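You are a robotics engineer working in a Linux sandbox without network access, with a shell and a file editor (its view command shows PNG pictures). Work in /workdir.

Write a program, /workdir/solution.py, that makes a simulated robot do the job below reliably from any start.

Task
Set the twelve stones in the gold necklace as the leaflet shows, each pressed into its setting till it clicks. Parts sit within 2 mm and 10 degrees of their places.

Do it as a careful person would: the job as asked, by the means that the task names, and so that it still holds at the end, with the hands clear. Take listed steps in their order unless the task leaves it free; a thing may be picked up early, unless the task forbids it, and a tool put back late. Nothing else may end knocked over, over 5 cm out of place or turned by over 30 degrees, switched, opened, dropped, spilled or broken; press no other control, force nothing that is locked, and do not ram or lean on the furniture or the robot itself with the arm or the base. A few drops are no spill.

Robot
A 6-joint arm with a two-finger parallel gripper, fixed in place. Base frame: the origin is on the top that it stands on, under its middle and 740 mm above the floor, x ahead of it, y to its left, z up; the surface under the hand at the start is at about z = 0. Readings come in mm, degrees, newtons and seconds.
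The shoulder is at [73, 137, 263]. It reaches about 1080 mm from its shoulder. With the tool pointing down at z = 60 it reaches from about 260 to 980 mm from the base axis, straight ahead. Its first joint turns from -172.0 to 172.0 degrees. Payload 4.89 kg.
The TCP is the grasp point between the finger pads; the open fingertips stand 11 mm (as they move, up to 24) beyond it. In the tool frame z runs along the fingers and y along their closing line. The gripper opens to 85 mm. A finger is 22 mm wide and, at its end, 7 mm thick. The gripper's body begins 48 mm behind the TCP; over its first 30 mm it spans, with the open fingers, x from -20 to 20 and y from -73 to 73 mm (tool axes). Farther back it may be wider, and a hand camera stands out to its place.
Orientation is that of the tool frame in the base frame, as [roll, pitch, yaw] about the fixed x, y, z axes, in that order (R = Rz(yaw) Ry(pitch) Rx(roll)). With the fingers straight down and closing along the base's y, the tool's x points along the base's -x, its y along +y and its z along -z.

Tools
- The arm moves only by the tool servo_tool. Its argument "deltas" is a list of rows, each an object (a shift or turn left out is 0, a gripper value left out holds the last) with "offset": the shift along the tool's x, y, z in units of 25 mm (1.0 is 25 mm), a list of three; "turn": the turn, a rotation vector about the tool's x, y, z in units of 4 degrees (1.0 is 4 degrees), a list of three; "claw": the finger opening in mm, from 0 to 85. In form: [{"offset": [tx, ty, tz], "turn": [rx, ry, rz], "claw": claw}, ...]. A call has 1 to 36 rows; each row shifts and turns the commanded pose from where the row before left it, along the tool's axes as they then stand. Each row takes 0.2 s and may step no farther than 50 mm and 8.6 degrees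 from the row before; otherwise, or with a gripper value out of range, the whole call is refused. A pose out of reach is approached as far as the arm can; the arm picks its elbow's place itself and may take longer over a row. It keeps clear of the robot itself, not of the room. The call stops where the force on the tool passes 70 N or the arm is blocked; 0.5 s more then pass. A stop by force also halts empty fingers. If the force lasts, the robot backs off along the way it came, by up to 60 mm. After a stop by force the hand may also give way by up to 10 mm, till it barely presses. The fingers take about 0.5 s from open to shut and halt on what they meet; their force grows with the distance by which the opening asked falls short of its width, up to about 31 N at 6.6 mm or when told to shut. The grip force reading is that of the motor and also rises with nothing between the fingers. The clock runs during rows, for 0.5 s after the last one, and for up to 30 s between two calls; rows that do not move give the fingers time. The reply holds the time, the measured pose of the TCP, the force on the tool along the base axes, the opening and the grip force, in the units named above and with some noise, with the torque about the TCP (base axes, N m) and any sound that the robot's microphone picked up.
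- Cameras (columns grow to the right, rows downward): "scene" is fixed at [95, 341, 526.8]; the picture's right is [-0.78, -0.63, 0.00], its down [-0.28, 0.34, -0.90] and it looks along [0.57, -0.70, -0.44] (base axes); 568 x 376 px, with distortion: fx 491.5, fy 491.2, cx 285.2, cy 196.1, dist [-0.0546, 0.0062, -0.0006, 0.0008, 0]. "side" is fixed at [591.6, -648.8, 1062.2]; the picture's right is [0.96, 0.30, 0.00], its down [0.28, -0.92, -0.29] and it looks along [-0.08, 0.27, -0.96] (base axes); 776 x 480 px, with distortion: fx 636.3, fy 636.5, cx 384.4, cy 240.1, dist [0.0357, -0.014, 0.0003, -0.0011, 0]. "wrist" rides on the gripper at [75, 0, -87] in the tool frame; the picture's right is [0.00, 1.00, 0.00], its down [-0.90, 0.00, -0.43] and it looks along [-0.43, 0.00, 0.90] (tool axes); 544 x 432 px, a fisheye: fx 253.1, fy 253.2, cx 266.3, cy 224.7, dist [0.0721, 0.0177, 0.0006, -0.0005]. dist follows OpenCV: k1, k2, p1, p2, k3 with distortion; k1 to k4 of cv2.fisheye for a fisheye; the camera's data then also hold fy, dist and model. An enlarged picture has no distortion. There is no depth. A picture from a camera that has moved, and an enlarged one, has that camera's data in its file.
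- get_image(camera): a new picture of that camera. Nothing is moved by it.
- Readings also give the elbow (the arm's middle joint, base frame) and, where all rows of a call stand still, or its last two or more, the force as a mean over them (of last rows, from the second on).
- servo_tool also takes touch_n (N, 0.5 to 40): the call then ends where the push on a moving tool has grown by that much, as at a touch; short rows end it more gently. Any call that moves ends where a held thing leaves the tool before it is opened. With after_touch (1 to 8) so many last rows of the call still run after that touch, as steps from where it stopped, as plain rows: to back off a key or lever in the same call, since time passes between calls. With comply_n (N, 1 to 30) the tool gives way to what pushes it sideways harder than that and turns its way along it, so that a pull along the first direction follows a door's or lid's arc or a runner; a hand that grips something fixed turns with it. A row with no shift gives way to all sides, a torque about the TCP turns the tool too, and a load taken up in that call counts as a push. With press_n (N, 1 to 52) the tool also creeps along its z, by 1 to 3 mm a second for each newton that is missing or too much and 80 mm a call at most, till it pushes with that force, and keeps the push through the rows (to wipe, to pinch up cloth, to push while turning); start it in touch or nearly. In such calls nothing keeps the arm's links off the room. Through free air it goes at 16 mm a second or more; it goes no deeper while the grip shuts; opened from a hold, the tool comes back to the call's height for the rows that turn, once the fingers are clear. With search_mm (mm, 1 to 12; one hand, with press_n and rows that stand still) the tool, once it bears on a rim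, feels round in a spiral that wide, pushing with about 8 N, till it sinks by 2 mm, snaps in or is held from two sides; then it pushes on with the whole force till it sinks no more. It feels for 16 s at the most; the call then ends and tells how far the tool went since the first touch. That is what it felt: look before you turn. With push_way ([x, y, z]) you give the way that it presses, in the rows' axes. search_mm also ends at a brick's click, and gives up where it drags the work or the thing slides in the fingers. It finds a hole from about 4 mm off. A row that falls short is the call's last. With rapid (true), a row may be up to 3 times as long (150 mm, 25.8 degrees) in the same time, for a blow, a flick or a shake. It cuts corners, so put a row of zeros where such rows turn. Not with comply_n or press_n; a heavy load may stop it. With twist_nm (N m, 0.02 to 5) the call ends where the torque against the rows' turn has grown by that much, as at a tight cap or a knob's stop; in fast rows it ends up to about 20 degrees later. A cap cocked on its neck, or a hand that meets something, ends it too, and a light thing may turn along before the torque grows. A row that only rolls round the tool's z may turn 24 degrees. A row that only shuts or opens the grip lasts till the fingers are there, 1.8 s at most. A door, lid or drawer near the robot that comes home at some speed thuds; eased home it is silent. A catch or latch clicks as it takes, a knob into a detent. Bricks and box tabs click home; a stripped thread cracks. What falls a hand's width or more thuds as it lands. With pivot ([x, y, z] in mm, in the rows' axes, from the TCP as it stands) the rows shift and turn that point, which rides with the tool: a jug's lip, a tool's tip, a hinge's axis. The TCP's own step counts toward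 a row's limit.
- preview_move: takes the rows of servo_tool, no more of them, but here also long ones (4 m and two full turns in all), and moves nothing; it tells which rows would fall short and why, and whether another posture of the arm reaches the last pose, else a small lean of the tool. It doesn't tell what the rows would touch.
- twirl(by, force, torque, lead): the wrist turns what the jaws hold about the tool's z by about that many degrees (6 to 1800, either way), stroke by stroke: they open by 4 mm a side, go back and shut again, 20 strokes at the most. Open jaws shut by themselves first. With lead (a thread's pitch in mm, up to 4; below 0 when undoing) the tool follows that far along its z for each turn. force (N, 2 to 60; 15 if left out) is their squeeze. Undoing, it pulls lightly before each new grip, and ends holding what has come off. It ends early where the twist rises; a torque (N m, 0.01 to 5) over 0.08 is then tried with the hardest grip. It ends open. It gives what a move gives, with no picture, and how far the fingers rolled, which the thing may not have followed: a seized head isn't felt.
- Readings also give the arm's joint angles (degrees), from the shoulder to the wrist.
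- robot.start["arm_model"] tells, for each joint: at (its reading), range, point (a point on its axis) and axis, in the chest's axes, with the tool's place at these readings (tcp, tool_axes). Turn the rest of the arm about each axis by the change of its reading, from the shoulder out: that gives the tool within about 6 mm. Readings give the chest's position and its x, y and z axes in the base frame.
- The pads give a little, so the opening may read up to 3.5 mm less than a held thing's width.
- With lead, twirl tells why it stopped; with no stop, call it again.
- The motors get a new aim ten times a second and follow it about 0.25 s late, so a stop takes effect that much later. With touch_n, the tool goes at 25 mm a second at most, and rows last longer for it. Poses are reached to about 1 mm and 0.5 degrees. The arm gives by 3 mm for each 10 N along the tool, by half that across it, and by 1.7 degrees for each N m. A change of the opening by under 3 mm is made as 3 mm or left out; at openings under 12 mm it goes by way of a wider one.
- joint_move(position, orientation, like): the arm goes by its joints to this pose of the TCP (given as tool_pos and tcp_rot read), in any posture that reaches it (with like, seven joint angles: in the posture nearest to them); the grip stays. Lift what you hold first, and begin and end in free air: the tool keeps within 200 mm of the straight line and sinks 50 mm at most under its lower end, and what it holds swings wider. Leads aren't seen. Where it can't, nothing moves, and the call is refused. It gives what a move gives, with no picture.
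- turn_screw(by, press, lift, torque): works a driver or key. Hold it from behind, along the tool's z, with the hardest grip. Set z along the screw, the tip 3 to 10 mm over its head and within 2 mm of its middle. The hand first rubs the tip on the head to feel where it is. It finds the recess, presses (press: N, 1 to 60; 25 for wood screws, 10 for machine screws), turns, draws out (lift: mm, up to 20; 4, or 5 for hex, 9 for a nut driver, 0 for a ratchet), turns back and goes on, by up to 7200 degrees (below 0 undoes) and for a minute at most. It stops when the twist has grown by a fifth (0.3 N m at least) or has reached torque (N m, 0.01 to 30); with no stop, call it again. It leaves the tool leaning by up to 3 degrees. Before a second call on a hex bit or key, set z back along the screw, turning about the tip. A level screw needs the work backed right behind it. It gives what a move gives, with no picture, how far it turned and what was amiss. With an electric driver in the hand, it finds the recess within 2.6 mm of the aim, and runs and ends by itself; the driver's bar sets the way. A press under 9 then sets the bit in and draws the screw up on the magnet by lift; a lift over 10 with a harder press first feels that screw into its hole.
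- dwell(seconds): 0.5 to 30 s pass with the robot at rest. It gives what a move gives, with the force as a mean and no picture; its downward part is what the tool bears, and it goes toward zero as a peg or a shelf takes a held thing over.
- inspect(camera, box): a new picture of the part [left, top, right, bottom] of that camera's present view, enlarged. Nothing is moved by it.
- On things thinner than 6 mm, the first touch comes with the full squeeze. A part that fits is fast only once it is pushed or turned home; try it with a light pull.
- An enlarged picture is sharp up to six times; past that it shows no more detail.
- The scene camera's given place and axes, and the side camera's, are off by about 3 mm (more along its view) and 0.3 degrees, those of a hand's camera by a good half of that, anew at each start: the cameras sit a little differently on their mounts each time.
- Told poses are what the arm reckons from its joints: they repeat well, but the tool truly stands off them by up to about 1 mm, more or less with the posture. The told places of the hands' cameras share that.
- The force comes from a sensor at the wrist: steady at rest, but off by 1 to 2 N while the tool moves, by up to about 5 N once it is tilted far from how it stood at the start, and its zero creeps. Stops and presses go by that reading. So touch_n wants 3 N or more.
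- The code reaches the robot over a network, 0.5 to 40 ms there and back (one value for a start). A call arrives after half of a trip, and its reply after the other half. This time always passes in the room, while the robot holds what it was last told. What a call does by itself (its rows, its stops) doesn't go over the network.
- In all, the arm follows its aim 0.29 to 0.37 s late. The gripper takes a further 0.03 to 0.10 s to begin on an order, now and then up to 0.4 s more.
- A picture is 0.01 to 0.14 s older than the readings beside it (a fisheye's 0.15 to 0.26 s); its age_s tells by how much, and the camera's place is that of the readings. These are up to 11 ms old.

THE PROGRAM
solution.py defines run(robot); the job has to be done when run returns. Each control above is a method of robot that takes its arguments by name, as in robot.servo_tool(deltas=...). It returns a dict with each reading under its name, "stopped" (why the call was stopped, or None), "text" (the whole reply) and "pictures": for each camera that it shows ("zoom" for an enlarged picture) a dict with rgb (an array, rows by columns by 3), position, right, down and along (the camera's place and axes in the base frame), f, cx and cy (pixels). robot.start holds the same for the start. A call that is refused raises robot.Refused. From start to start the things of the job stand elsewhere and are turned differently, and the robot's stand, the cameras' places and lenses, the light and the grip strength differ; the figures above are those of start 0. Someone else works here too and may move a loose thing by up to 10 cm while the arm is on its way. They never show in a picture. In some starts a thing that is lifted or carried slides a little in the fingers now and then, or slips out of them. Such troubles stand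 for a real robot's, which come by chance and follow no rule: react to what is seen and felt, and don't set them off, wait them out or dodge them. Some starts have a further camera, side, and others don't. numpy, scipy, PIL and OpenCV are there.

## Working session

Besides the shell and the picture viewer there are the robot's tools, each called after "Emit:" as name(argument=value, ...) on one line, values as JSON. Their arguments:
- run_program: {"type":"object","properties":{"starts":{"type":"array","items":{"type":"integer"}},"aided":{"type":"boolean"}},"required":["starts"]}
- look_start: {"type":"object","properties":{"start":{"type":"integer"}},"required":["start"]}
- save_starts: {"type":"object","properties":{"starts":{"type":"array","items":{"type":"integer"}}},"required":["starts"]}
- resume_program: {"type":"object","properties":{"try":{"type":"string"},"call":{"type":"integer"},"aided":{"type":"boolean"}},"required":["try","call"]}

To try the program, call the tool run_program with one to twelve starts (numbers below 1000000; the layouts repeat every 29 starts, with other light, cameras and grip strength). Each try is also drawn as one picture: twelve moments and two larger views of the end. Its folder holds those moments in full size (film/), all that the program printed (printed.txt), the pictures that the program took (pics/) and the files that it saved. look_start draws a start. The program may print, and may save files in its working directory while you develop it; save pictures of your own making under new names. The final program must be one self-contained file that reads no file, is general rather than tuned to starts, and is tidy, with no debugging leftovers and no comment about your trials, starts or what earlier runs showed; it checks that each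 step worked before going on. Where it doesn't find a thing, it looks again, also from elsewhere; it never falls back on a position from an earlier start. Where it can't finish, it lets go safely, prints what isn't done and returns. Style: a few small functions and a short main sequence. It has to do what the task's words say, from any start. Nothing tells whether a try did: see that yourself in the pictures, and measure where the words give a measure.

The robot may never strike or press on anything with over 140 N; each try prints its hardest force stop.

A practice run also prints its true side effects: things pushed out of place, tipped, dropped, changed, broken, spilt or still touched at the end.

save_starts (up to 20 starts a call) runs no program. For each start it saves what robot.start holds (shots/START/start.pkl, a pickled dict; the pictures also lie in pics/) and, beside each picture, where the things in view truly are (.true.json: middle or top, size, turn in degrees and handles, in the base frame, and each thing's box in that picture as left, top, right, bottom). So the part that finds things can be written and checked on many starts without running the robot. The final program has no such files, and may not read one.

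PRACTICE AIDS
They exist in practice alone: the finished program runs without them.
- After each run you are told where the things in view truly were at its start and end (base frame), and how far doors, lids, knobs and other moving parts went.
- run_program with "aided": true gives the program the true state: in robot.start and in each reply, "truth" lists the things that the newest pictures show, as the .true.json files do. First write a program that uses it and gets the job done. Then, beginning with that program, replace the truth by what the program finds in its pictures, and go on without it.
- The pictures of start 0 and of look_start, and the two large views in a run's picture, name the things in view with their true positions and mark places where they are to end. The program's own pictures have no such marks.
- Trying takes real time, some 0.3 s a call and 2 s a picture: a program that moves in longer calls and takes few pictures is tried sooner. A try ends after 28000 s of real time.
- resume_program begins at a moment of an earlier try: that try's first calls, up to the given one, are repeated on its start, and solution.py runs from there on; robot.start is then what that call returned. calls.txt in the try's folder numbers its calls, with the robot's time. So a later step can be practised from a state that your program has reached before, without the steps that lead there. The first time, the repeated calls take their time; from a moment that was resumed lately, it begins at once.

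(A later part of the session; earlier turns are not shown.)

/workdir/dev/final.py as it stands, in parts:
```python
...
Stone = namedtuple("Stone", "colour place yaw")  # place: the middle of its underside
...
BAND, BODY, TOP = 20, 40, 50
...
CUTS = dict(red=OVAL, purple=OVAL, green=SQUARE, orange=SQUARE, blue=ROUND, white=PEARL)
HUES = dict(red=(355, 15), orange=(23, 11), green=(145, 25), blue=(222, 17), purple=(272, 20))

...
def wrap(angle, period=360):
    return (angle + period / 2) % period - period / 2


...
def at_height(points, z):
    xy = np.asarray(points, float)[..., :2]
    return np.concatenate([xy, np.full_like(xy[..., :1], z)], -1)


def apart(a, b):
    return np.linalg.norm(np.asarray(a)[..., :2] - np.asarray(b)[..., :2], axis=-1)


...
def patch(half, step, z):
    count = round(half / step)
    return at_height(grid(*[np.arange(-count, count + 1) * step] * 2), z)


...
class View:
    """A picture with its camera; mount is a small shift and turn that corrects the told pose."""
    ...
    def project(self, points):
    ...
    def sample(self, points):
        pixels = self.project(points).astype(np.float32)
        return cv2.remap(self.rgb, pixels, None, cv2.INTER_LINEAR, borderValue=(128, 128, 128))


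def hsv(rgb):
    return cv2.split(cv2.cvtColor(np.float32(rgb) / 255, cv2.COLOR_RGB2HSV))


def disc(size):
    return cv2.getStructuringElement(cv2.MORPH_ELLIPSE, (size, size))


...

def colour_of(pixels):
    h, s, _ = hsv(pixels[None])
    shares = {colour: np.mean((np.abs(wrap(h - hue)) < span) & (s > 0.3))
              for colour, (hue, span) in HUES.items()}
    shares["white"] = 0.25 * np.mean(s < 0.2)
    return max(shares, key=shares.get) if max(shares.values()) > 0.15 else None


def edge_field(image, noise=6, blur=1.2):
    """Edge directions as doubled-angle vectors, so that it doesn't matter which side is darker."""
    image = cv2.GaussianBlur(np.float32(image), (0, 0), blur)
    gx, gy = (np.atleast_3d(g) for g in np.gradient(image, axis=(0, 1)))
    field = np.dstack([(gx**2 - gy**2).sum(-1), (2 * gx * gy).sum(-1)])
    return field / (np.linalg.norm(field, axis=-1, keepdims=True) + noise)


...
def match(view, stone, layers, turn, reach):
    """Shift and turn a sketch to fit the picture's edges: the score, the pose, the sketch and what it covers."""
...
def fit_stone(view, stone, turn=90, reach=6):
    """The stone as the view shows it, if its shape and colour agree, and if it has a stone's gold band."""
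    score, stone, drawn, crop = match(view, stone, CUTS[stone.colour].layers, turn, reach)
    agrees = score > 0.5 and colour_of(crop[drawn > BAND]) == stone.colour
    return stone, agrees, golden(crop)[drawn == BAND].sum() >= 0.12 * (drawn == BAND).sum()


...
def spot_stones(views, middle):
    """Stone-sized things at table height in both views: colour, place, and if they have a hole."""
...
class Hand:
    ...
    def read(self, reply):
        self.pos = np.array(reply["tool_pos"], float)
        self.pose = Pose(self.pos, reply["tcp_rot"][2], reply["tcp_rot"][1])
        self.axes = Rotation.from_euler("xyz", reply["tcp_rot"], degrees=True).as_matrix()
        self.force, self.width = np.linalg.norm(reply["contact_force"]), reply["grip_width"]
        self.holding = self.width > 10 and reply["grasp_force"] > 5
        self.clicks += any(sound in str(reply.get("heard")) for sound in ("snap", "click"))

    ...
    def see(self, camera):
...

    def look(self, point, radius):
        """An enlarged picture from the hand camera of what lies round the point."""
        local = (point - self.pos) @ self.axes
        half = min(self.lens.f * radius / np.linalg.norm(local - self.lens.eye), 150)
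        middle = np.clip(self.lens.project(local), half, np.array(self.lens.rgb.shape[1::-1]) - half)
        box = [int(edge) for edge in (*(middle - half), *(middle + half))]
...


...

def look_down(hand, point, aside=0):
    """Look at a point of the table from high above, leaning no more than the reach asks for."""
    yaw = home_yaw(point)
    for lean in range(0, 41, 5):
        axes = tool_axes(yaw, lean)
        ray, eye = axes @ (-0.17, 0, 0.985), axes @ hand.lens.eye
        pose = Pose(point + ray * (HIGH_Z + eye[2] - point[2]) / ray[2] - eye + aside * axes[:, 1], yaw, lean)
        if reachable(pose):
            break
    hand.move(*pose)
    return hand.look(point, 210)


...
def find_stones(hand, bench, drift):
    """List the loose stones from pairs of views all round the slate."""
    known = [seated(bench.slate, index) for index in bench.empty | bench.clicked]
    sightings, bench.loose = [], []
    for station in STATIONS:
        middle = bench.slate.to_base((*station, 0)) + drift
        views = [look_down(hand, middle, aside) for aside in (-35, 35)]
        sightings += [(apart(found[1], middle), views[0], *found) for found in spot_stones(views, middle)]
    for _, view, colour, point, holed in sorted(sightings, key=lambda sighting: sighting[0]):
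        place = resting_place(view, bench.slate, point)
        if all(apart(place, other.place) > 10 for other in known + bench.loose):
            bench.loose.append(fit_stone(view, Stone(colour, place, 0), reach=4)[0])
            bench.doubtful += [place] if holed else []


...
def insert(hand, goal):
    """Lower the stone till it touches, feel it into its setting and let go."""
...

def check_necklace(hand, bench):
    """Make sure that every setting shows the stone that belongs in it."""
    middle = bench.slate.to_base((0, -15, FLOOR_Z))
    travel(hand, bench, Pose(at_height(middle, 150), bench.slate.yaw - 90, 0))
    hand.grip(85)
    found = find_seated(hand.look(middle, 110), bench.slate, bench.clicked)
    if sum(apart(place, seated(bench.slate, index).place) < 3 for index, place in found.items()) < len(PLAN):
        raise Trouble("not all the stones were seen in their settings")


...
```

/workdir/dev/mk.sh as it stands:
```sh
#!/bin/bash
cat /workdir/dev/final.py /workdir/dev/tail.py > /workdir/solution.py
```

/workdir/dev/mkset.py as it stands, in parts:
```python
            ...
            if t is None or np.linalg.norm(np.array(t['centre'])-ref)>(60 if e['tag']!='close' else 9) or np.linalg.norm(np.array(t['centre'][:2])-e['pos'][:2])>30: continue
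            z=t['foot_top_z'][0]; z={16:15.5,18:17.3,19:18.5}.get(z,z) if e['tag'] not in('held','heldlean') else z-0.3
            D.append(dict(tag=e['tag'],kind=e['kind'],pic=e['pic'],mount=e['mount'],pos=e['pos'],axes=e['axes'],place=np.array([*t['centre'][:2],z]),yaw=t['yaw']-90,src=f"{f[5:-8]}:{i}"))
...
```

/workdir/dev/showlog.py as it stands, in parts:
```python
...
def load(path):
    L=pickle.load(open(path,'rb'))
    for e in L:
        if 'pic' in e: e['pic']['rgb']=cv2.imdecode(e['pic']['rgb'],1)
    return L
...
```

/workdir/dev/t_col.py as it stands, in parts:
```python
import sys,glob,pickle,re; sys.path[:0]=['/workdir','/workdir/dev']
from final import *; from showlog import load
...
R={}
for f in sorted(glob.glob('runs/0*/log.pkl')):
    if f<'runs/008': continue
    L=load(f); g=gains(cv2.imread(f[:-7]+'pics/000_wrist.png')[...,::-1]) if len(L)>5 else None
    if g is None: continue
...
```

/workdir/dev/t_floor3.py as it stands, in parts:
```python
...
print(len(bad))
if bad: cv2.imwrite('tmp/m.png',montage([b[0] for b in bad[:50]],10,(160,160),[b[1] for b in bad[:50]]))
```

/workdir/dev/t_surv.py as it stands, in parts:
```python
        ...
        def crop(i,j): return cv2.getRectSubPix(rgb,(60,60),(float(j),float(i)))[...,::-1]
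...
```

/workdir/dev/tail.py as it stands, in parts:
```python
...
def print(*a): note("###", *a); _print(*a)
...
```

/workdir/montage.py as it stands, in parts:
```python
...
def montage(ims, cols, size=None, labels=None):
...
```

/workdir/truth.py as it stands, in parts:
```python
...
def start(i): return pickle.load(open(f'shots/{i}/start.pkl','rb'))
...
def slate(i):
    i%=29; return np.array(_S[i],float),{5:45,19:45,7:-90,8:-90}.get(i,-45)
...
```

```bash
cd /workdir && cat > dev/t_col2.py <<'EOF'
import sys,glob,pickle,re; sys.path[:0]=['/workdir','/workdir/dev']
from final import *; from showlog import load; from montage import montage
np.set_printoptions(suppress=True,precision=2,linewidth=200)
def gains(rgb):
    px=rgb[rgb.mean(-1)>90].astype(float); tint=np.median(px/px.mean(1,keepdims=True),0); return tint.max()/tint
def kind_of(t): return next((k for k in CUTS if k in t["name"]), None) if ("stone" in t["name"] or "button" in t["name"]) else None
R={}; bad=[]
for f in sorted(glob.glob('runs/0*/log.pkl')):
    if f<'runs/008': continue
    L=load(f); g=gains(cv2.imread(f[:-7]+'pics/000_wrist.png')[...,::-1]) if len(L)>5 else None
    if g is None: continue
    for e in L:
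        if e['tag'] not in('close','held','survey','end','pick_up','line_up','look_down','check_necklace'): continue
        tag=dict(pick_up='close',line_up='held',look_down='survey',check_necklace='end').get(e['tag'],e['tag'])
        v=View({**e['pic'],'rgb':np.uint8(np.clip(e['pic']['rgb']*g,0,255))},e['mount'])
        for t in e['truth']:
            k=kind_of(t); c=np.array(t['centre'])+(0,0,2); px=v.project(c)
            if not k or not((px>30)&(px<np.array(v.rgb.shape[1::-1])-30)).all() or (tag in('close','held') and apart(c,e['pos'])>15): continue
            if tag=='survey': p=v.sample(c+patch(8,1,0))[disc(17)>0]; im=v.sample(c+patch(18,0.2,0)); sc=0
            else:
                sc,_,dr,im=match(v,Stone(k,at_height(c,t['foot_top_z'][0]),t['yaw']-90),CUTS[k].layers,0,4); p=im[dr>BAND]
            h,s,_=hsv(p[None]); sh={c:np.mean((abs(wrap(h-hu))<sp)&(s>0.25)) for c,(hu,sp) in HUES.items()}
            own=np.mean(s<0.2) if k=='white' else sh[k]; oth=max(x for c,x in sh.items() if c!=k)
            R.setdefault((tag,k),[]).append((own,oth,sc))
            if (k=='white' and (oth>0.08 or own<0.6)) or (k!='white' and (own<0.2 or oth>own/2)): bad.append((im[...,::-1],f"{tag[:3]} {k[:3]} {own:.2f} {oth:.2f}"))
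for k in sorted(R):
    r=np.array(R[k]); print(k,len(r),'own',np.percentile(r[:,0],[0,5,50]),'other',np.percentile(r[:,1],[50,95,100]),'score',r[:,2].min().round(2))
print(len(bad)); cv2.imwrite('tmp/m.png',montage([b[0] for b in bad[:40]],10,(160,160),[b[1] for b in bad[:40]]))
EOF
python3 dev/t_col2.py
```

```text
('close', 'blue') 50 own [0.96 0.96 0.98] other [0. 0. 0.] score 0.76
('close', 'green') 42 own [0.76 0.8  0.94] other [0. 0. 0.] score 0.68
('close', 'orange') 19 own [0.95 0.96 1.  ] other [0. 0. 0.] score 0.78
('close', 'purple') 40 own [0.77 0.89 0.95] other [0.   0.   0.01] score 0.75
('close', 'red') 20 own [0.89 0.91 0.97] other [0.01 0.02 0.02] score 0.75
('close', 'white') 89 own [0.98 0.99 1.  ] other [0. 0. 0.] score 0.84
('end', 'blue') 38 own [0.42 0.47 0.77] other [0.01 0.04 0.04] score 0.82
('end', 'green') 39 own [0.63 0.66 0.75] other [0. 0. 0.] score 0.71
('end', 'orange') 19 own [0.59 0.6  0.69] other [0. 0. 0.] score 0.8
('end', 'purple') 38 own [0.44 0.47 0.73] other [0.03 0.06 0.07] score 0.82
('end', 'red') 19 own [0.31 0.34 0.43] other [0.18 0.25 0.26] score 0.74
('end', 'white') 77 own [0.79 0.81 0.88] other [0.01 0.04 0.06] score 0.75
('held', 'blue') 38 own [0.89 0.89 0.93] other [0.01 0.01 0.01] score 0.62
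('held', 'green') 38 own [0.42 0.47 0.59] other [0. 0. 0.] score 0.59
('held', 'orange') 19 own [0.93 0.96 0.97] other [0.02 0.03 0.03] score 0.61
('held', 'purple') 39 own [0.81 0.87 0.92] other [0.01 0.01 0.01] score 0.66
('held', 'red') 19 own [0.69 0.75 0.87] other [0.08 0.09 0.09] score 0.67
('held', 'white') 75 own [0.96 0.97 0.99] other [0.   0.   0.01] score 0.64
('survey', 'blue') 159 own [0.   0.59 1.  ] other [0.   0.   0.01] score 0.0
('survey', 'green') 137 own [0.36 0.71 0.99] other [0. 0. 0.] score 0.0
('survey', 'orange') 63 own [0.2  0.53 1.  ] other [0. 0. 0.] score 0.0
('survey', 'purple') 118 own [0.36 0.49 0.95] other [0.   0.   0.03] score 0.0
('survey', 'red') 63 own [0.43 0.62 0.96] other [0.   0.09 0.12] score 0.0
('survey', 'white') 295 own [0.92 1.   1.  ] other [0. 0. 0.] score 0.0
10
```

View /workdir/tmp/m.png

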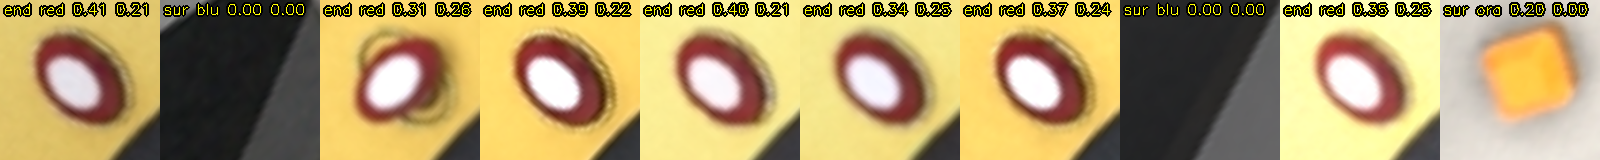

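```bash
cd /workdir && cat > dev/ed.py <<'EOF'
P='/workdir/dev/final.py'
s=open(P).read()
def between(a,b,new):
    global s
    assert s.count(a)==1,(a,s.count(a))
    i=s.index(a); j=s.index(b,i); s=s[:i]+new+s[j:]
def rep(a,b):
    global s
    assert s.count(a)==1,(a,s.count(a)); s=s.replace(a,b)
def save(): open(P,'w').write(s)
EOF
python3 - <<'EOF'
import sys; sys.path.insert(0,'dev')
from ed import *
between('def colour_of(','def edge_field(','''def colour_of(pixels):
    """The stone colour of these pixels. Glare whitens any stone, so a small coloured share decides."""
    h, s, _ = hsv(pixels[None])
    shares = {colour: np.mean((np.abs(wrap(h - hue)) < span) & (s > 0.25)) for colour, (hue, span) in HUES.items()}
    if max(shares.values()) > 0.12:
        return max(shares, key=shares.get)
    return "white" if np.mean(s < 0.2) > 0.6 else None


''')
rep('orange=(23, 11)','orange=(25, 13)')
rep('colour_of(crop[drawn > BAND])','colour_of(crop[cv2.erode(drawn, disc(9)) > BAND])')
rep('def hsv(rgb):','''def balanced(picture, reference):
    """The picture without the colour cast that the grey room has in the reference picture."""
    light = reference["rgb"].mean(-1)
    bright = np.float32(reference["rgb"][light >= np.median(light)]) + 1
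    tint = np.median(bright / bright.mean(1, keepdims=True), 0)
    return {**picture, "rgb": np.uint8(np.minimum(picture["rgb"] * (tint.max() / tint), 255))}


def hsv(rgb):''')
rep('''        return View(self.robot.get_image(camera=camera)["pictures"][camera])''','''        picture = self.robot.get_image(camera=camera)["pictures"][camera]
        return View(balanced(picture, self.robot.start["pictures"][camera]))''')
rep('''        return View(self.robot.inspect(camera="wrist", box=box)["pictures"]["zoom"], self.mount)''','''        picture = self.robot.inspect(camera="wrist", box=box)["pictures"]["zoom"]
        return View(balanced(picture, self.lens.picture), self.mount)''')
rep('''        sightings += [(apart(found[1], middle), views[0], *found) for found in spot_stones(views, middle)]
    for _, view, colour, point, holed in sorted(sightings, key=lambda sighting: sighting[0]):''','''        for colour, point, holed in spot_stones(views, middle):
            sightings.append(((colour == "white", apart(point, middle)), views[0], colour, point, holed))
    for _, view, colour, point, holed in sorted(sightings, key=lambda sighting: sighting[0]):''')
rep('"""List the loose stones from pairs of views all round the slate."""','"""List the loose stones from pairs of views all round the slate; coloured and central sightings count first."""')
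save()
EOF
dev/mk.sh; cat > dev/summ.py <<'EOF'
import sys,glob,re,pickle,numpy as np
sys.path[:0]=['/workdir','/workdir/dev']
for d in sorted(glob.glob(f'/workdir/runs/{sys.argv[1]}*')):
    T=open(d+'/dev.txt').read().splitlines()
    g=lambda p:[l for l in T if l.startswith(p)]
    sc={w:min([float(l.split()[-3]) for l in g('FIT '+w) if l.split()[-2]=='True'],default=0) for w in('pick_up','line_up','find_seated','park')}
    room=min(float(l.split()[-3]) for l in g('PLAN_GRASP')); leans=sorted({int(re.search(r"'lean', (\d+)",l)[1]) for l in g('PLAN_GRASP')}) if 0 else max(int(re.search(r"'lean', (\d+)",l)[1]) for l in g('PLAN_GRASP'))
    F=max(np.linalg.norm(eval(re.search(r' F (\[.*?\])',l)[1])) for l in T if ' F [' in l)
    print(d[14:],'t',re.findall(r' t ([\d.]+) ',' '.join(T))[-1],sc,'lean',leans,'parks',len(g('FIT park')),'presses',len(g('FIT set_stone')),'F',round(F),'short',sum('out of reach' in l for l in T),[l[4:] for l in g('###')][:-1], g('###')[-1][4:14])
EOF
sed -i 's/room=min(float(l.split()\[-3\]) for l in g(.PLAN_GRASP.)); //' dev/summ.py; python3 dev/summ.py 013
```

```text
013_start5 t 578.4 {'pick_up': -2.0, 'line_up': 0.0, 'find_seated': -8.0, 'park': 0.0} lean 15 parks 3 presses 1 F 25 short 0 ["With 8 stones set: the purple stone's setting is not where it was"] All twelve
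013_start7 t 511.0 {'pick_up': -2.0, 'line_up': 0.0, 'find_seated': -2.0, 'park': 0.0} lean 15 parks 1 presses 0 F 6 short 5 ['With 1 stones set: the blue stone is not where it was'] All twelve
```

Emit:
run_program(starts=[58,59,60,61,62,64,66,67,68,69], aided=true)

```text
start 58: the program ran to its end; ended at 478 s after 294 calls; force stops 0; side effects: none; picture: runs/014_start58/film.png
truly, at the start (base frame, mm): white pearl button middle [463.0, -201.0, 6.0], turned 47.0 degrees; square green stone middle [338.0, -232.0, 6.0], turned -45.0 degrees; round blue stone middle [635.0, -584.0, 6.0], turned -158.0 degrees; oval red stone middle [472.0, -252.0, 6.0], turned 61.0 degrees; round blue stone middle [815.0, -542.0, 6.0], turned 75.0 degrees; square green stone middle [818.0, -424.0, 6.0], turned 11.0 degrees; white pearl button middle [745.0, -441.0, 6.0], turned -149.0 degrees; white pearl button middle [536.0, -456.0, 6.0], turned 31.0 degrees; oval purple stone middle [471.0, -417.0, 6.0], turned 121.0 degrees; square orange stone middle [359.0, -285.0, 6.0], turned -120.0 degrees; oval purple stone middle [373.0, -339.0, 6.0], turned 147.0 degrees; white pearl button middle [486.0, -467.0, 6.0], turned -126.0 degrees; teal crystal drop middle [291.0, -101.0, 19.0], turned 135.0 degrees; blue barrel bead middle [366.0, -25.0, 10.0], turned 79.0 degrees; white pearl bead middle [328.0, -62.0, 8.0], turned 123.0 degrees; gold spacer bead middle [397.0, 10.0, 5.0], turned 17.0 degrees
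truly, at the end (base frame, mm): white pearl button middle [606.0, -242.0, 24.0], turned 47.0 degrees; square green stone middle [589.0, -277.0, 24.0], turned -45.0 degrees; round blue stone middle [591.0, -316.0, 24.0], turned -156.0 degrees; oval red stone middle [611.0, -349.0, 24.0], turned 137.0 degrees; round blue stone middle [644.0, -369.0, 24.0], turned 39.0 degrees; square green stone middle [683.0, -371.0, 24.0], turned 45.0 degrees; white pearl button middle [718.0, -355.0, 24.0], turned -149.0 degrees; white pearl button middle [549.0, -305.0, 24.0], turned 31.0 degrees; oval purple stone middle [560.0, -344.0, 24.0], turned 135.0 degrees; square orange stone middle [583.0, -377.0, 24.0], turned -135.0 degrees; oval purple stone middle [616.0, -401.0, 24.0], turned 137.0 degrees; white pearl button middle [655.0, -412.0, 24.0], turned -126.0 degrees; setting slate middle [635.0, -325.0, 10.0], turned -45.0 degrees; necklace leaflet middle [765.0, -97.0, 133.0], turned -37.0 degrees
With 1 stones set: the blue stone was not gripped well
All twelve stones are set.

start 59: the program ran to its end; ended at 550 s after 348 calls; force stops 0; side effects: none; picture: runs/014_start59/film.png
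truly, at the start (base frame, mm): white pearl button middle [450.0, -207.0, 6.0], turned -168.0 degrees; square green stone middle [358.0, -94.0, 6.0], turned -141.0 degrees; round blue stone middle [775.0, -388.0, 6.0], turned 42.0 degrees; oval red stone middle [501.0, -119.0, 6.0], turned 130.0 degrees; round blue stone middle [738.0, -504.0, 6.0], turned 159.0 degrees; square green stone middle [735.0, -406.0, 6.0], turned 125.0 degrees; white pearl button middle [853.0, -542.0, 6.0], turned 162.0 degrees; white pearl button middle [487.0, -438.0, 6.0], turned -167.0 degrees; oval purple stone middle [554.0, -90.0, 6.0], turned -72.0 degrees; square orange stone middle [444.0, -363.0, 6.0], turned 99.0 degrees; oval purple stone middle [487.0, -170.0, 6.0], turned 166.0 degrees; white pearl button middle [660.0, -443.0, 6.0], turned -15.0 degrees
truly, at the end (base frame, mm): white pearl button middle [606.0, -171.0, 24.0], turned -168.0 degrees; square green stone middle [683.0, -300.0, 24.0], turned 45.0 degrees; round blue stone middle [592.0, -245.0, 24.0], turned 42.0 degrees; oval red stone middle [611.0, -278.0, 24.0], turned 135.0 degrees; round blue stone middle [644.0, -298.0, 24.0], turned 159.0 degrees; square green stone middle [590.0, -206.0, 24.0], turned 135.0 degrees; white pearl button middle [655.0, -341.0, 24.0], turned 132.0 degrees; white pearl button middle [549.0, -234.0, 24.0], turned -167.0 degrees; oval purple stone middle [616.0, -330.0, 24.0], turned -44.0 degrees; square orange stone middle [583.0, -306.0, 24.0], turned 135.0 degrees; oval purple stone middle [560.0, -273.0, 24.0], turned 136.0 degrees; white pearl button middle [718.0, -284.0, 24.0], turned -15.0 degrees; setting slate middle [635.0, -254.0, 10.0], turned -45.0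 degrees; necklace leaflet middle [894.0, -68.0, 133.0], turned -39.0 degrees
With 4 stones set: the green stone is not where it was
With 4 stones set: the green stone was not gripped well
All twelve stones are set.

start 60: the program ran to its end; ended at 459 s after 278 calls; force stops 0; side effects: none; picture: runs/014_start60/film.png
truly, at the start (base frame, mm): white pearl button middle [474.0, -40.0, 6.0], turned -69.0 degrees; square green stone middle [798.0, -427.0, 6.0], turned -9.0 degrees; round blue stone middle [738.0, -445.0, 6.0], turned 98.0 degrees; oval red stone middle [478.0, -178.0, 6.0], turned -176.0 degrees; round blue stone middle [672.0, -532.0, 6.0], turned 126.0 degrees; square green stone middle [532.0, -485.0, 6.0], turned -84.0 degrees; white pearl button middle [766.0, -519.0, 6.0], turned -167.0 degrees; white pearl button middle [836.0, -383.0, 6.0], turned 81.0 degrees; oval purple stone middle [464.0, -375.0, 6.0], turned 164.0 degrees; square orange stone middle [412.0, -178.0, 6.0], turned 101.0 degrees; oval purple stone middle [385.0, -247.0, 6.0], turned -150.0 degrees; white pearl button middle [444.0, -460.0, 6.0], turned 42.0 degrees
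truly, at the end (base frame, mm): white pearl button middle [606.0, -241.0, 24.0], turned -70.0 degrees; square green stone middle [683.0, -371.0, 24.0], turned -45.0 degrees; round blue stone middle [591.0, -315.0, 24.0], turned 99.0 degrees; oval red stone middle [611.0, -348.0, 24.0], turned 136.0 degrees; round blue stone middle [644.0, -368.0, 24.0], turned 127.0 degrees; square green stone middle [589.0, -276.0, 24.0], turned -45.0 degrees; white pearl button middle [655.0, -411.0, 24.0], turned -167.0 degrees; white pearl button middle [718.0, -354.0, 24.0], turned 80.0 degrees; oval purple stone middle [559.0, -343.0, 24.0], turned 135.0 degrees; square orange stone middle [582.0, -376.0, 24.0], turned 135.0 degrees; oval purple stone middle [615.0, -400.0, 24.0], turned -45.0 degrees; white pearl button middle [548.0, -304.0, 24.0], turned 41.0 degrees; setting slate middle [635.0, -324.0, 10.0], turned -45.0 degrees; necklace leaflet middle [840.0, -170.0, 133.0], turned -50.0 degrees
With 9 stones set: the purple stone is not where it was
All twelve stones are set.

start 61: the program ran to its end; ended at 410 s after 227 calls; force stops 0; side effects: none; picture: runs/014_start61/film.png
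truly, at the start (base frame, mm): white pearl button middle [461.0, -225.0, 6.0], turned 123.0 degrees; square green stone middle [450.0, -115.0, 6.0], turned -65.0 degrees; round blue stone middle [820.0, -283.0, 6.0], turned 47.0 degrees; oval red stone middle [557.0, -67.0, 6.0], turned -86.0 degrees; round blue stone middle [633.0, -480.0, 6.0], turned 65.0 degrees; square green stone middle [596.0, -519.0, 6.0], turned 111.0 degrees; white pearl button middle [781.0, -471.0, 6.0], turned -165.0 degrees; white pearl button middle [812.0, -411.0, 6.0], turned 101.0 degrees; oval purple stone middle [369.0, -238.0, 6.0], turned -153.0 degrees; square orange stone middle [553.0, 5.0, 6.0], turned -75.0 degrees; oval purple stone middle [511.0, -134.0, 6.0], turned 41.0 degrees; white pearl button middle [947.0, -418.0, 6.0], turned 55.0 degrees; gold spacer bead middle [397.0, 81.0, 5.0], turned 17.0 degrees; white pearl bead middle [361.0, 118.0, 8.0], turned -173.0 degrees; blue barrel bead middle [366.0, 46.0, 10.0], turned 79.0 degrees; sun catcher leaflet middle [349.0, 363.0, 133.0], turned -45.0 degrees
truly, at the end (base frame, mm): white pearl button middle [606.0, -171.0, 24.0], turned 99.0 degrees; square green stone middle [590.0, -206.0, 24.0], turned -45.0 degrees; round blue stone middle [592.0, -245.0, 24.0], turned 47.0 degrees; oval red stone middle [612.0, -278.0, 24.0], turned -44.0 degrees; round blue stone middle [645.0, -298.0, 24.0], turned 66.0 degrees; square green stone middle [684.0, -300.0, 24.0], turned 135.0 degrees; white pearl button middle [549.0, -234.0, 24.0], turned -166.0 degrees; white pearl button middle [719.0, -284.0, 24.0], turned 101.0 degrees; oval purple stone middle [617.0, -330.0, 24.0], turned -43.0 degrees; square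 orange stone middle [584.0, -306.0, 24.0], turned -45.0 degrees; oval purple stone middle [560.0, -273.0, 24.0], turned 135.0 degrees; white pearl button middle [656.0, -341.0, 24.0], turned 30.0 degrees; setting slate middle [636.0, -254.0, 10.0], turned -45.0 degrees; necklace leaflet middle [838.0, -93.0, 133.0], turned -50.0 degrees
All twelve stones are set.

start 62: the program ran to its end; ended at 623 s after 371 calls; force stops 0; side effects: none; picture: runs/014_start62/film.png
truly, at the start (base frame, mm): white pearl button middle [411.0, -365.0, 6.0], turned 16.0 degrees; square green stone middle [529.0, -372.0, 6.0], turned -146.0 degrees; round blue stone middle [628.0, -132.0, 6.0], turned 37.0 degrees; oval red stone middle [858.0, -418.0, 6.0], turned -22.0 degrees; round blue stone middle [780.0, -551.0, 6.0], turned -142.0 degrees; square green stone middle [847.0, -667.0, 6.0], turned 100.0 degrees; white pearl button middle [920.0, -403.0, 6.0], turned 176.0 degrees; white pearl button middle [826.0, -469.0, 6.0], turned 170.0 degrees; oval purple stone middle [517.0, -164.0, 6.0], turned 1.0 degrees; square orange stone middle [528.0, -39.0, 6.0], turned 97.0 degrees; oval purple stone middle [569.0, -180.0, 6.0], turned -160.0 degrees; white pearl button middle [617.0, -498.0, 6.0], turned -13.0 degrees; teal crystal drop middle [362.0, -101.0, 19.0], turned 135.0 degrees; white pearl bead middle [399.0, -62.0, 8.0], turned 123.0 degrees; white pearl bead middle [322.0, -59.0, 8.0], turned 90.0 degrees; blue barrel bead middle [436.0, -25.0, 10.0], turned 79.0 degrees
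truly, at the end (base frame, mm): white pearl button middle [618.0, -305.0, 24.0], turned 17.0 degrees; square green stone middle [659.0, -277.0, 24.0], turned -135.0 degrees; round blue stone middle [661.0, -316.0, 24.0], turned 38.0 degrees; oval red stone middle [681.0, -349.0, 24.0], turned -44.0 degrees; round blue stone middle [714.0, -369.0, 24.0], turned -144.0 degrees; square green stone middle [753.0, -371.0, 24.0], turned 46.0 degrees; white pearl button middle [725.0, -412.0, 24.0], turned 146.0 degrees; white pearl button middle [788.0, -354.0, 24.0], turned 171.0 degrees; oval purple stone middle [686.0, -401.0, 24.0], turned -44.0 degrees; square orange stone middle [653.0, -378.0, 24.0], turned 136.0 degrees; oval purple stone middle [629.0, -345.0, 24.0], turned 136.0 degrees; white pearl button middle [675.0, -242.0, 24.0], turned -12.0 degrees; setting slate middle [705.0, -325.0, 10.0], turned -45.0 degrees; necklace leaflet middle [966.0, -112.0, 133.0], turned -45.0 degrees
With 4 stones set: a place was out of reach
With 4 stones set: stopped in row 3: the held thing left the tool; the commanded pose is now the measured one
All twelve stones are set.

start 64: the program ran to its end; ended at 662 s after 402 calls; force stops 0; side effects: none; picture: runs/014_start64/film.png
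truly, at the start (base frame, mm): white pearl button middle [424.0, -152.0, 6.0], turned -29.0 degrees; square green stone middle [690.0, -481.0, 6.0], turned -14.0 degrees; round blue stone middle [709.0, -519.0, 6.0], turned -3.0 degrees; oval red stone middle [462.0, -102.0, 6.0], turned -178.0 degrees; round blue stone middle [870.0, -505.0, 6.0], turned -167.0 degrees; square green stone middle [721.0, -442.0, 6.0], turned 147.0 degrees; white pearl button middle [770.0, -479.0, 6.0], turned -118.0 degrees; white pearl button middle [710.0, -594.0, 6.0], turned -45.0 degrees; oval purple stone middle [514.0, -55.0, 6.0], turned 159.0 degrees; square orange stone middle [499.0, -391.0, 6.0], turned 143.0 degrees; oval purple stone middle [512.0, -447.0, 6.0], turned -150.0 degrees; white pearl button middle [659.0, -591.0, 6.0], turned 151.0 degrees; teal crystal drop middle [291.0, -101.0, 19.0], turned 135.0 degrees; setting slate middle [636.0, -325.0, 10.0], turned -45.0 degrees; white pearl bead middle [328.0, -62.0, 8.0], turned 123.0 degrees; blue barrel bead middle [366.0, -25.0, 10.0], turned 79.0 degrees
truly, at the end (base frame, mm): white pearl button middle [606.0, -241.0, 24.0], turned -30.0 degrees; square green stone middle [590.0, -276.0, 24.0], turned -45.0 degrees; round blue stone middle [591.0, -315.0, 24.0], turned -3.0 degrees; oval red stone middle [611.0, -348.0, 24.0], turned 135.0 degrees; round blue stone middle [644.0, -368.0, 24.0], turned -176.0 degrees; square green stone middle [683.0, -371.0, 24.0], turned -135.0 degrees; white pearl button middle [718.0, -354.0, 24.0], turned -118.0 degrees; white pearl button middle [655.0, -411.0, 24.0], turned -45.0 degrees; oval purple stone middle [616.0, -400.0, 24.0], turned 132.0 degrees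; square orange stone middle [583.0, -376.0, 24.0], turned 134.0 degrees; oval purple stone middle [559.0, -343.0, 24.0], turned -47.0 degrees; white pearl button middle [549.0, -304.0, 24.0], turned 151.0 degrees; setting slate middle [635.0, -324.0, 10.0], turned -45.0 degrees; necklace leaflet middle [858.0, -87.0, 133.0], turned -47.0 degrees
With 0 stones set: the red stone did not click into its setting
With 4 stones set: the green stone is not where it was
All twelve stones are set.

start 66: the program ran to its end; ended at 440 s after 253 calls; force stops 0; side effects: none; picture: runs/014_start66/film.png
truly, at the start (base frame, mm): white pearl button middle [335.0, -423.0, 6.0], turned 32.0 degrees; square green stone middle [220.0, -449.0, 6.0], turned 87.0 degrees; round blue stone middle [381.0, -842.0, 6.0], turned 167.0 degrees; oval red stone middle [256.0, -416.0, 6.0], turned 170.0 degrees; round blue stone middle [67.0, -580.0, 6.0], turned -95.0 degrees; square green stone middle [95.0, -787.0, 6.0], turned -32.0 degrees; white pearl button middle [357.0, -950.0, 6.0], turned 58.0 degrees; white pearl button middle [258.0, -805.0, 6.0], turned 110.0 degrees; oval purple stone middle [143.0, -292.0, 6.0], turned -18.0 degrees; square orange stone middle [306.0, -311.0, 6.0], turned 165.0 degrees; oval purple stone middle [154.0, -438.0, 6.0], turned -39.0 degrees; white pearl button middle [102.0, -622.0, 6.0], turned 180.0 degrees; gold spacer bead middle [338.0, -224.0, 5.0], turned -28.0 degrees; sun catcher leaflet middle [504.0, 10.0, 133.0], turned -90.0 degrees; white pearl bead middle [339.0, -172.0, 8.0], turned 142.0 degrees; necklace leaflet middle [542.0, -585.0, 133.0], turned -84.0 degrees
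truly, at the end (base frame, mm): white pearl button middle [307.0, -548.0, 24.0], turned 31.0 degrees; square green stone middle [271.0, -560.0, 24.0], turned 90.0 degrees; round blue stone middle [243.0, -664.0, 24.0], turned 167.0 degrees; oval red stone middle [234.0, -626.0, 24.0], turned -90.0 degrees; round blue stone middle [244.0, -589.0, 24.0], turned -95.0 degrees; square green stone middle [269.0, -693.0, 24.0], turned -1.0 degrees; white pearl button middle [220.0, -701.0, 24.0], turned 29.0 degrees; white pearl button middle [305.0, -707.0, 24.0], turned 110.0 degrees; oval purple stone middle [201.0, -666.0, 24.0], turned 91.0 degrees; square orange stone middle [194.0, -625.0, 24.0], turned 180.0 degrees; oval purple stone middle [202.0, -586.0, 24.0], turned -90.0 degrees; white pearl button middle [222.0, -550.0, 24.0], turned 180.0 degrees; setting slate middle [268.0, -627.0, 10.0], turned -91.0 degrees; necklace leaflet middle [542.0, -585.0, 133.0], turned -84.0 degrees
All twelve stones are set.

start 67: the program ran to its end; ended at 578 s after 328 calls; force stops 0; side effects: none; picture: runs/014_start67/film.png
truly, at the start (base frame, mm): white pearl button middle [642.0, -107.0, 6.0], turned -136.0 degrees; square green stone middle [518.0, -398.0, 6.0], turned 28.0 degrees; round blue stone middle [981.0, -489.0, 6.0], turned 5.0 degrees; oval red stone middle [489.0, -295.0, 6.0], turned 91.0 degrees; round blue stone middle [600.0, -458.0, 6.0], turned 84.0 degrees; square green stone middle [780.0, -488.0, 6.0], turned 0.0 degrees; white pearl button middle [603.0, -530.0, 6.0], turned -158.0 degrees; white pearl button middle [463.0, -355.0, 6.0], turned 78.0 degrees; oval purple stone middle [462.0, -160.0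, 6.0], turned -94.0 degrees; square orange stone middle [615.0, -155.0, 6.0], turned 65.0 degrees; oval purple stone middle [517.0, -149.0, 6.0], turned -3.0 degrees; white pearl button middle [849.0, -527.0, 6.0], turned -86.0 degrees; teal crystal drop middle [362.0, -101.0, 19.0], turned 135.0 degrees; white pearl bead middle [322.0, -59.0, 8.0], turned 90.0 degrees
truly, at the end (base frame, mm): white pearl button middle [677.0, -240.0, 24.0], turned -135.0 degrees; square green stone middle [660.0, -275.0, 24.0], turned 45.0 degrees; round blue stone middle [715.0, -367.0, 24.0], turned -9.0 degrees; oval red stone middle [682.0, -347.0, 24.0], turned 135.0 degrees; round blue stone middle [662.0, -314.0, 24.0], turned 84.0 degrees; square green stone middle [753.0, -370.0, 24.0], turned -46.0 degrees; white pearl button middle [725.0, -410.0, 24.0], turned -157.0 degrees; white pearl button middle [619.0, -303.0, 24.0], turned 79.0 degrees; oval purple stone middle [686.0, -399.0, 24.0], turned -44.0 degrees; square orange stone middle [653.0, -375.0, 24.0], turned 45.0 degrees; oval purple stone middle [630.0, -342.0, 24.0], turned -44.0 degrees; white pearl button middle [789.0, -354.0, 24.0], turned -107.0 degrees; setting slate middle [706.0, -323.0, 10.0], turned -45.0 degrees; necklace leaflet middle [839.0, -100.0, 133.0], turned -46.0 degrees
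With 4 stones set: the green stone has moved in the fingers
All twelve stones are set.

start 68: the program ran to its end; ended at 582 s after 381 calls; force stops 0; side effects: none; picture: runs/014_start68/film.png
truly, at the start (base frame, mm): white pearl button middle [587.0, -214.0, 6.0], turned 133.0 degrees; square green stone middle [563.0, -377.0, 6.0], turned 113.0 degrees; round blue stone middle [844.0, -524.0, 6.0], turned -149.0 degrees; oval red stone middle [576.0, -80.0, 6.0], turned 71.0 degrees; round blue stone middle [801.0, -510.0, 6.0], turned -36.0 degrees; square green stone middle [885.0, -623.0, 6.0], turned 83.0 degrees; white pearl button middle [825.0, -452.0, 6.0], turned -86.0 degrees; white pearl button middle [761.0, -497.0, 6.0], turned -57.0 degrees; oval purple stone middle [499.0, -379.0, 6.0], turned -110.0 degrees; square orange stone middle [534.0, -269.0, 6.0], turned 143.0 degrees; oval purple stone middle [644.0, -494.0, 6.0], turned 147.0 degrees; white pearl button middle [607.0, -591.0, 6.0], turned 54.0 degrees; setting slate middle [707.0, -325.0, 10.0], turned -45.0 degrees
truly, at the end (base frame, mm): white pearl button middle [677.0, -242.0, 24.0], turned 135.0 degrees; square green stone middle [661.0, -277.0, 24.0], turned 135.0 degrees; round blue stone middle [715.0, -369.0, 24.0], turned 177.0 degrees; oval red stone middle [682.0, -349.0, 24.0], turned 136.0 degrees; round blue stone middle [662.0, -316.0, 24.0], turned -35.0 degrees; square green stone middle [754.0, -371.0, 24.0], turned 45.0 degrees; white pearl button middle [789.0, -355.0, 24.0], turned -86.0 degrees; white pearl button middle [620.0, -305.0, 24.0], turned -57.0 degrees; oval purple stone middle [630.0, -344.0, 24.0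], turned -44.0 degrees; square orange stone middle [654.0, -377.0, 24.0], turned 134.0 degrees; oval purple stone middle [687.0, -401.0, 24.0], turned 136.0 degrees; white pearl button middle [726.0, -412.0, 24.0], turned 55.0 degrees; setting slate middle [706.0, -325.0, 10.0], turned -45.0 degrees; necklace leaflet middle [926.0, -92.0, 133.0], turned -41.0 degrees
With 3 stones set: the green stone is not where it was
With 4 stones set: the green stone is not where it was
All twelve stones are set.

start 69: the program ran to its end; ended at 426 s after 252 calls; force stops 0; side effects: none; picture: runs/014_start69/film.png
truly, at the start (base frame, mm): white pearl button middle [413.0, -336.0, 6.0], turned 180.0 degrees; square green stone middle [528.0, -211.0, 6.0], turned -7.0 degrees; round blue stone middle [763.0, -505.0, 6.0], turned 25.0 degrees; oval red stone middle [432.0, -204.0, 6.0], turned -152.0 degrees; round blue stone middle [748.0, -600.0, 6.0], turned 151.0 degrees; square green stone middle [827.0, -463.0, 6.0], turned -23.0 degrees; white pearl button middle [741.0, -535.0, 6.0], turned -50.0 degrees; white pearl button middle [542.0, -481.0, 6.0], turned -8.0 degrees; oval purple stone middle [469.0, -155.0, 6.0], turned 47.0 degrees; square orange stone middle [579.0, -113.0, 6.0], turned 124.0 degrees; oval purple stone middle [486.0, -246.0, 6.0], turned -22.0 degrees; white pearl button middle [658.0, -567.0, 6.0], turned -148.0 degrees; setting slate middle [636.0, -325.0, 10.0], turned -45.0 degrees; teal crystal drop middle [291.0, -101.0, 19.0], turned 135.0 degrees
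truly, at the end (base frame, mm): white pearl button middle [606.0, -242.0, 24.0], turned 180.0 degrees; square green stone middle [590.0, -277.0, 24.0], turned -45.0 degrees; round blue stone middle [592.0, -316.0, 24.0], turned 26.0 degrees; oval red stone middle [612.0, -349.0, 24.0], turned -45.0 degrees; round blue stone middle [645.0, -369.0, 24.0], turned 149.0 degrees; square green stone middle [684.0, -371.0, 24.0], turned -45.0 degrees; white pearl button middle [719.0, -355.0, 24.0], turned -50.0 degrees; white pearl button middle [549.0, -305.0, 24.0], turned -8.0 degrees; oval purple stone middle [617.0, -401.0, 24.0], turned 136.0 degrees; square orange stone middle [583.0, -377.0, 24.0], turned 134.0 degrees; oval purple stone middle [560.0, -344.0, 24.0], turned -44.0 degrees; white pearl button middle [656.0, -412.0, 24.0], turned -147.0 degrees; setting slate middle [636.0, -325.0, 10.0], turned -45.0 degrees; necklace leaflet middle [797.0, -105.0, 133.0], turned -35.0 degrees
All twelve stones are set.
```

```bash
cd /workdir; python3 dev/summ.py 014 | cut -c1-150; cat > dev/why.py <<'EOF'
import sys,glob
n=int(sys.argv[2]) if len(sys.argv)>2 else 8
for d in sorted(glob.glob(f'/workdir/runs/{sys.argv[1]}*')):
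    T=open(d+'/dev.txt').read().splitlines()
    for i,l in enumerate(T):
        if l.startswith('### With'):
            print('=====',d[14:],i)
            for x in T[i-n:i+1]: print(x.replace('<fetch','').replace('<set_stone','').replace('array','').replace('np.float64','')[:170])
EOF
python3 dev/why.py 014 7
```

```text
014_start58 t 478.2 {'pick_up': 0.77, 'line_up': 0.61, 'find_seated': 0.77, 'park': 0.81} lean 5 parks 1 presses 2 F 63 short 0 ['With 1 stones set: t
014_start59 t 549.9 {'pick_up': 0.74, 'line_up': 0.65, 'find_seated': 0.76, 'park': 0.83} lean 40 parks 2 presses 2 F 36 short 0 ['With 4 stones set: 
014_start60 t 459.3 {'pick_up': 0.74, 'line_up': 0.54, 'find_seated': 0.75, 'park': 0} lean 0 parks 0 presses 2 F 34 short 0 ['With 9 stones set: the 
014_start61 t 409.9 {'pick_up': 0.72, 'line_up': 0.51, 'find_seated': 0.75, 'park': 0.89} lean 20 parks 1 presses 0 F 5 short 0 [] All twelve
014_start62 t 622.7 {'pick_up': 0.75, 'line_up': 0.57, 'find_seated': 0.71, 'park': 0.67} lean 45 parks 2 presses 6 F 59 short 1 ['With 4 stones set: 
014_start64 t 661.6 {'pick_up': 0.69, 'line_up': 0.52, 'find_seated': 0.71, 'park': 0.82} lean 45 parks 1 presses 6 F 66 short 0 ['With 0 stones set: 
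014_start66 t 440.3 {'pick_up': 0.76, 'line_up': 0.64, 'find_seated': 0.76, 'park': 0.92} lean 25 parks 1 presses 2 F 37 short 2 [] All twelve
014_start67 t 578.2 {'pick_up': 0.64, 'line_up': 0.51, 'find_seated': 0.7, 'park': 0.79} lean 40 parks 2 presses 3 F 48 short 0 ['With 4 stones set: t
014_start68 t 582.0 {'pick_up': 0.77, 'line_up': 0.62, 'find_seated': 0.71, 'park': 0.79} lean 45 parks 2 presses 4 F 59 short 0 ['With 3 stones set: 
014_start69 t 425.9 {'pick_up': 0.76, 'line_up': 0.64, 'find_seated': 0.76, 'park': 0} lean 0 parks 0 presses 3 F 45 short 0 [] All twelve
===== 014_start58 89
   grip<approach<pick_up t 96.1 [ 613.2 -348.5   68.3] -134 0 F [-0.2, -0.2, -0.9] w 28.0 0.2   
   travel<approach<pick_up t 98.3 [ 635.6 -583.7   68.1] -135 0 F [-0.4, 0.7, 0.2] w 28.0 0.1   
   pic 23 pick_up 
FIT pick_up blue [-0.4  0.4] 0 0.82 True True
PLAN_GRASP ('blue', ([ 182.7, -183.7,    0. ]), 'turn', 0, 'lean', 0, True, 'room', 75.2) cpu 0.0
   pick_up t 101.2 [ 635.7 -583.7   27.9] -135 0 F [0.5, -0.6, 0.0] w 28.0 0.2   
   grip<pick_up t 102.4 [ 635.7 -583.7   27.8] -135 0 F [0.6, -0.6, -0.1] w 0.0 24.9   
### With 1 stones set: the blue stone was not gripped well
===== 014_start59 150
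PLAN_GRASP ('green', ([ 54.2, 230.1,   0. ]), 'turn', 22, 'lean', 40, False, 'room', -19.0) cpu 0.8
   grip<approach<pick_up t 171.2 [ 589.7 -205.9   67.7] -135 1 F [1.0, -0.1, 0.7] w 34.8 0.1   
   travel<approach<pick_up t 173.4 [ 746.4 -250.8   67.5] -113 40 F [1.0, 0.0, -0.7] w 34.8 0.0   
   travel<approach<pick_up t 175.2 [ 833.4 -137.7   69.9] -113 40 F [0.2, -1.4, 3.5] w 35.2 1.0   
   travel<approach<pick_up t 176.4 [ 833.7 -138.6   68.3] -113 40 F [-0.1, -2.1, 3.6] w 35.6 0.3   
   pic 29 pick_up 
FIT pick_up green [ 5.6 -6. ] -25 0.1 False False
### With 4 stones set: the green stone is not where it was
===== 014_start59 213
   travel<approach<pick_up t 227.9 [462.6  50.7 310.7] 170 0 F [1.2, 0.2, 0.9] w 27.2 0.0   
   travel<approach<pick_up t 230.5 [357.5 -93.7  68.8] -143 0 F [1.2, 0.6, 1.2] w 27.2 0.1   
   pic 46 pick_up 
FIT pick_up green [ 0.4 -0.2] 1 0.77 True True
PLAN_GRASP ('green', ([-309.7,  -82.8,    0. ]), 'turn', -7, 'lean', 0, True, 'room', 62.5) cpu 0.0
   pick_up t 233.6 [358.2 -94.5  27.3] -142 0 F [0.7, 1.0, 1.3] w 27.2 0.1   
   grip<pick_up t 234.8 [358.2 -94.5  27.2] -142 0 F [0.8, 0.8, 1.5] w 0.0 23.4   
### With 4 stones set: the green stone was not gripped well
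===== 014_start60 268
   grip<insert t 316.3 [ 560.9 -341.9   47.6] -134 0 F [0.2, -0.5, 0.0] w 23.6 0.0   
   insert t 317.6 [ 560.5 -341.7   67.4] -134 1 F [-0.4, -0.4, -0.3] w 23.6 0.0   
SET_STONE 8 cpu 0.8
PLAN_GRASP ('purple', ([-232.8, -121.8,    0. ]), 'turn', -105, 'lean', 0, True, 'room', 98.9) cpu 0.0
   travel<approach<pick_up t 321.6 [ 384.2 -245.4   68.5] 120 0 F [-0.3, -0.2, 0.2] w 23.6 0.0   
   pic 40 pick_up 
FIT pick_up purple [ 2.2 -2. ] 16 0.06 False False
### With 9 stones set: the purple stone is not where it was
===== 014_start62 186
SET_STONE 3 cpu 0.4
PLAN_GRASP ('green', ([ -0. , 269.2,   0. ]), 'turn', -5, 'lean', 45, False, 'room', -25.3) cpu 0.7
   grip<approach<pick_up t 230.7 [ 661.5 -277.3   68. ] -135 1 F [-0.2, -0.3, -0.3] w 34.8 0.0   
   travel<approach<pick_up t 233.0 [ 771.  -242.3   67.6] -140 45 F [-1.9, -0.8, 0.0] w 34.8 0.0   
   travel<approach<pick_up t 235.6 [ 883.2 -151.3   73.9] -140 45 F [-28.4, -14.4, 10.3] w 34.8 7.4   
   travel<approach<pick_up t 236.9 [ 889.  -153.7   72.7] -141 45 F [-30.2, -34.0, 16.7] w 38.0 14.0   
   travel<approach<pick_up t 239.0 [ 895.2 -135.8   62.9] -140 45 F [-7.4, -18.4, 5.7] w 62.9 12.8   
### With 4 stones set: a place was out of reach
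===== 014_start62 188
   grip<approach<pick_up t 230.7 [ 661.5 -277.3   68. ] -135 1 F [-0.2, -0.3, -0.3] w 34.8 0.0   
   travel<approach<pick_up t 233.0 [ 771.  -242.3   67.6] -140 45 F [-1.9, -0.8, 0.0] w 34.8 0.0   
   travel<approach<pick_up t 235.6 [ 883.2 -151.3   73.9] -140 45 F [-28.4, -14.4, 10.3] w 34.8 7.4   
   travel<approach<pick_up t 236.9 [ 889.  -153.7   72.7] -141 45 F [-30.2, -34.0, 16.7] w 38.0 14.0   
   travel<approach<pick_up t 239.0 [ 895.2 -135.8   62.9] -140 45 F [-7.4, -18.4, 5.7] w 62.9 12.8   
### With 4 stones set: a place was out of reach
   travel<put_down<withdraw t 240.2 [ 839.7 -176.2   59.2] -139 45 F [-1.6, -0.6, -0.1] w 35.1 0.0 stopped in row 3: the held thing left the tool; the commande  
### With 4 stones set: stopped in row 3: the held thing left the tool; the commanded pose is now the measured one
===== 014_start64 85
   advance<press_home t 97.7 [ 611.8 -351.    55. ] -133 0 F [-8.9, 6.5, 39.0] w 0.0 24.5   
   advance<press_home t 98.8 [ 611.6 -350.8   55. ] -133 0 F [-10.8, 7.7, 45.8] w 0.0 24.3   
   advance<press_home t 99.9 [ 611.6 -350.8   55. ] -133 0 F [-14.4, 8.0, 51.0] w 0.0 24.0   
   advance<press_home t 100.9 [ 611.6 -350.9   55. ] -133 0 F [-13.1, 9.7, 55.3] w 0.0 23.6   
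   advance<press_home t 102.0 [ 611.7 -350.9   54.9] -133 0 F [-17.3, 10.2, 62.9] w 0.0 23.9   
   advance<press_home t 103.1 [ 611.3 -349.9   59.6] -133 0 F [1.4, -0.2, 0.1] w 0.0 26.9   
   press_home t 104.4 [ 611.1 -349.8   68.2] -133 0 F [0.7, 0.0, -0.5] w 0.0 27.3   
### With 0 stones set: the red stone did not click into its setting
===== 014_start64 265
PLAN_GRASP ('green', ([-45. , 249.2,   0. ]), 'turn', -3, 'lean', 45, False, 'room', -19.4) cpu 0.8
   grip<approach<pick_up t 315.9 [ 590.3 -277.6   68.2] -134 1 F [0.5, -0.6, 0.4] w 34.8 0.1   
   travel<approach<pick_up t 318.2 [ 659.8 -219.8   68.3] -138 45 F [-1.5, -0.7, -1.5] w 34.8 0.1   
   travel<approach<pick_up t 320.3 [ 772.3 -126.8   69.8] -138 45 F [-3.4, -3.1, 3.3] w 35.2 0.1   
   travel<approach<pick_up t 321.6 [ 771.9 -125.1   68.3] -138 45 F [-3.4, -2.7, 4.9] w 35.2 0.8   
   pic 51 pick_up 
FIT pick_up green [4.8 6. ] -3 0.12 False False
### With 4 stones set: the green stone is not where it was
===== 014_start67 205
   pick_up t 257.2 [ 781.5 -488.7   27.8] -90 0 F [0.1, 0.4, -0.1] w 25.2 0.1   
   grip<pick_up t 258.6 [ 781.5 -488.6   27.8] -90 0 F [-0.4, 0.0, 0.4] w 16.8 21.9   
   lift<pick_up t 260.5 [ 781.8 -488.6   35.9] -90 0 F [-0.3, 0.3, -0.3] w 16.8 21.8   
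   lift<pick_up t 261.8 [ 781.6 -488.5   67.9] -90 0 F [-0.1, 0.2, 0.0] w 16.8 21.6   
   travel<line_up t 264.2 [ 761.3 -364.6   67.7] -135 0 F [0.1, -0.1, -0.5] w 16.8 22.1   
   pic 34 line_up 
FIT line_up green [-0.4 -1.2] 0 0.49 False True
### With 4 stones set: the green stone has moved in the fingers
===== 014_start68 148
   grip<insert t 169.6 [ 716.9 -368.1   44.3] -134 1 F [0.2, -0.3, -0.3] w 26.5 0.0   
   insert t 170.8 [ 716.5 -367.7   68.4] -134 0 F [0.2, 0.3, -0.2] w 26.5 0.0   
SET_STONE 2 cpu 0.5
PLAN_GRASP ('green', ([ -65.4, -138.1,    0. ]), 'turn', -22, 'lean', 0, True, 'room', 12.4) cpu 0.0
   travel<approach<pick_up t 172.7 [ 564.3 -376.6   67.8] -157 0 F [0.3, 0.1, 0.0] w 26.5 0.1   
   pic 29 pick_up 
FIT pick_up green [5.  4.2] 21 0.04 False False
### With 3 stones set: the green stone is not where it was
===== 014_start68 244
PLAN_GRASP ('green', ([-19.3, 238.5,   0. ]), 'turn', 14, 'lean', 45, False, 'room', -19.0) cpu 0.8
   grip<approach<pick_up t 266.5 [ 661.8 -277.4   68.7] -134 -1 F [0.0, 0.0, -0.3] w 34.8 0.1   
   travel<approach<pick_up t 268.9 [ 764.  -263.2   68.4] -121 45 F [-1.7, 0.0, 0.7] w 34.8 0.1   
   travel<approach<pick_up t 270.7 [ 857.1 -152.8   69.7] -121 45 F [-3.6, -2.1, 5.2] w 35.1 0.1   
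   travel<approach<pick_up t 271.9 [ 856.8 -153.6   68.3] -121 44 F [-3.2, -1.8, 6.0] w 35.1 0.6   
   pic 49 pick_up 
FIT pick_up green [-5.4 -0.8] -29 0.1 False False
### With 4 stones set: the green stone is not where it was
```

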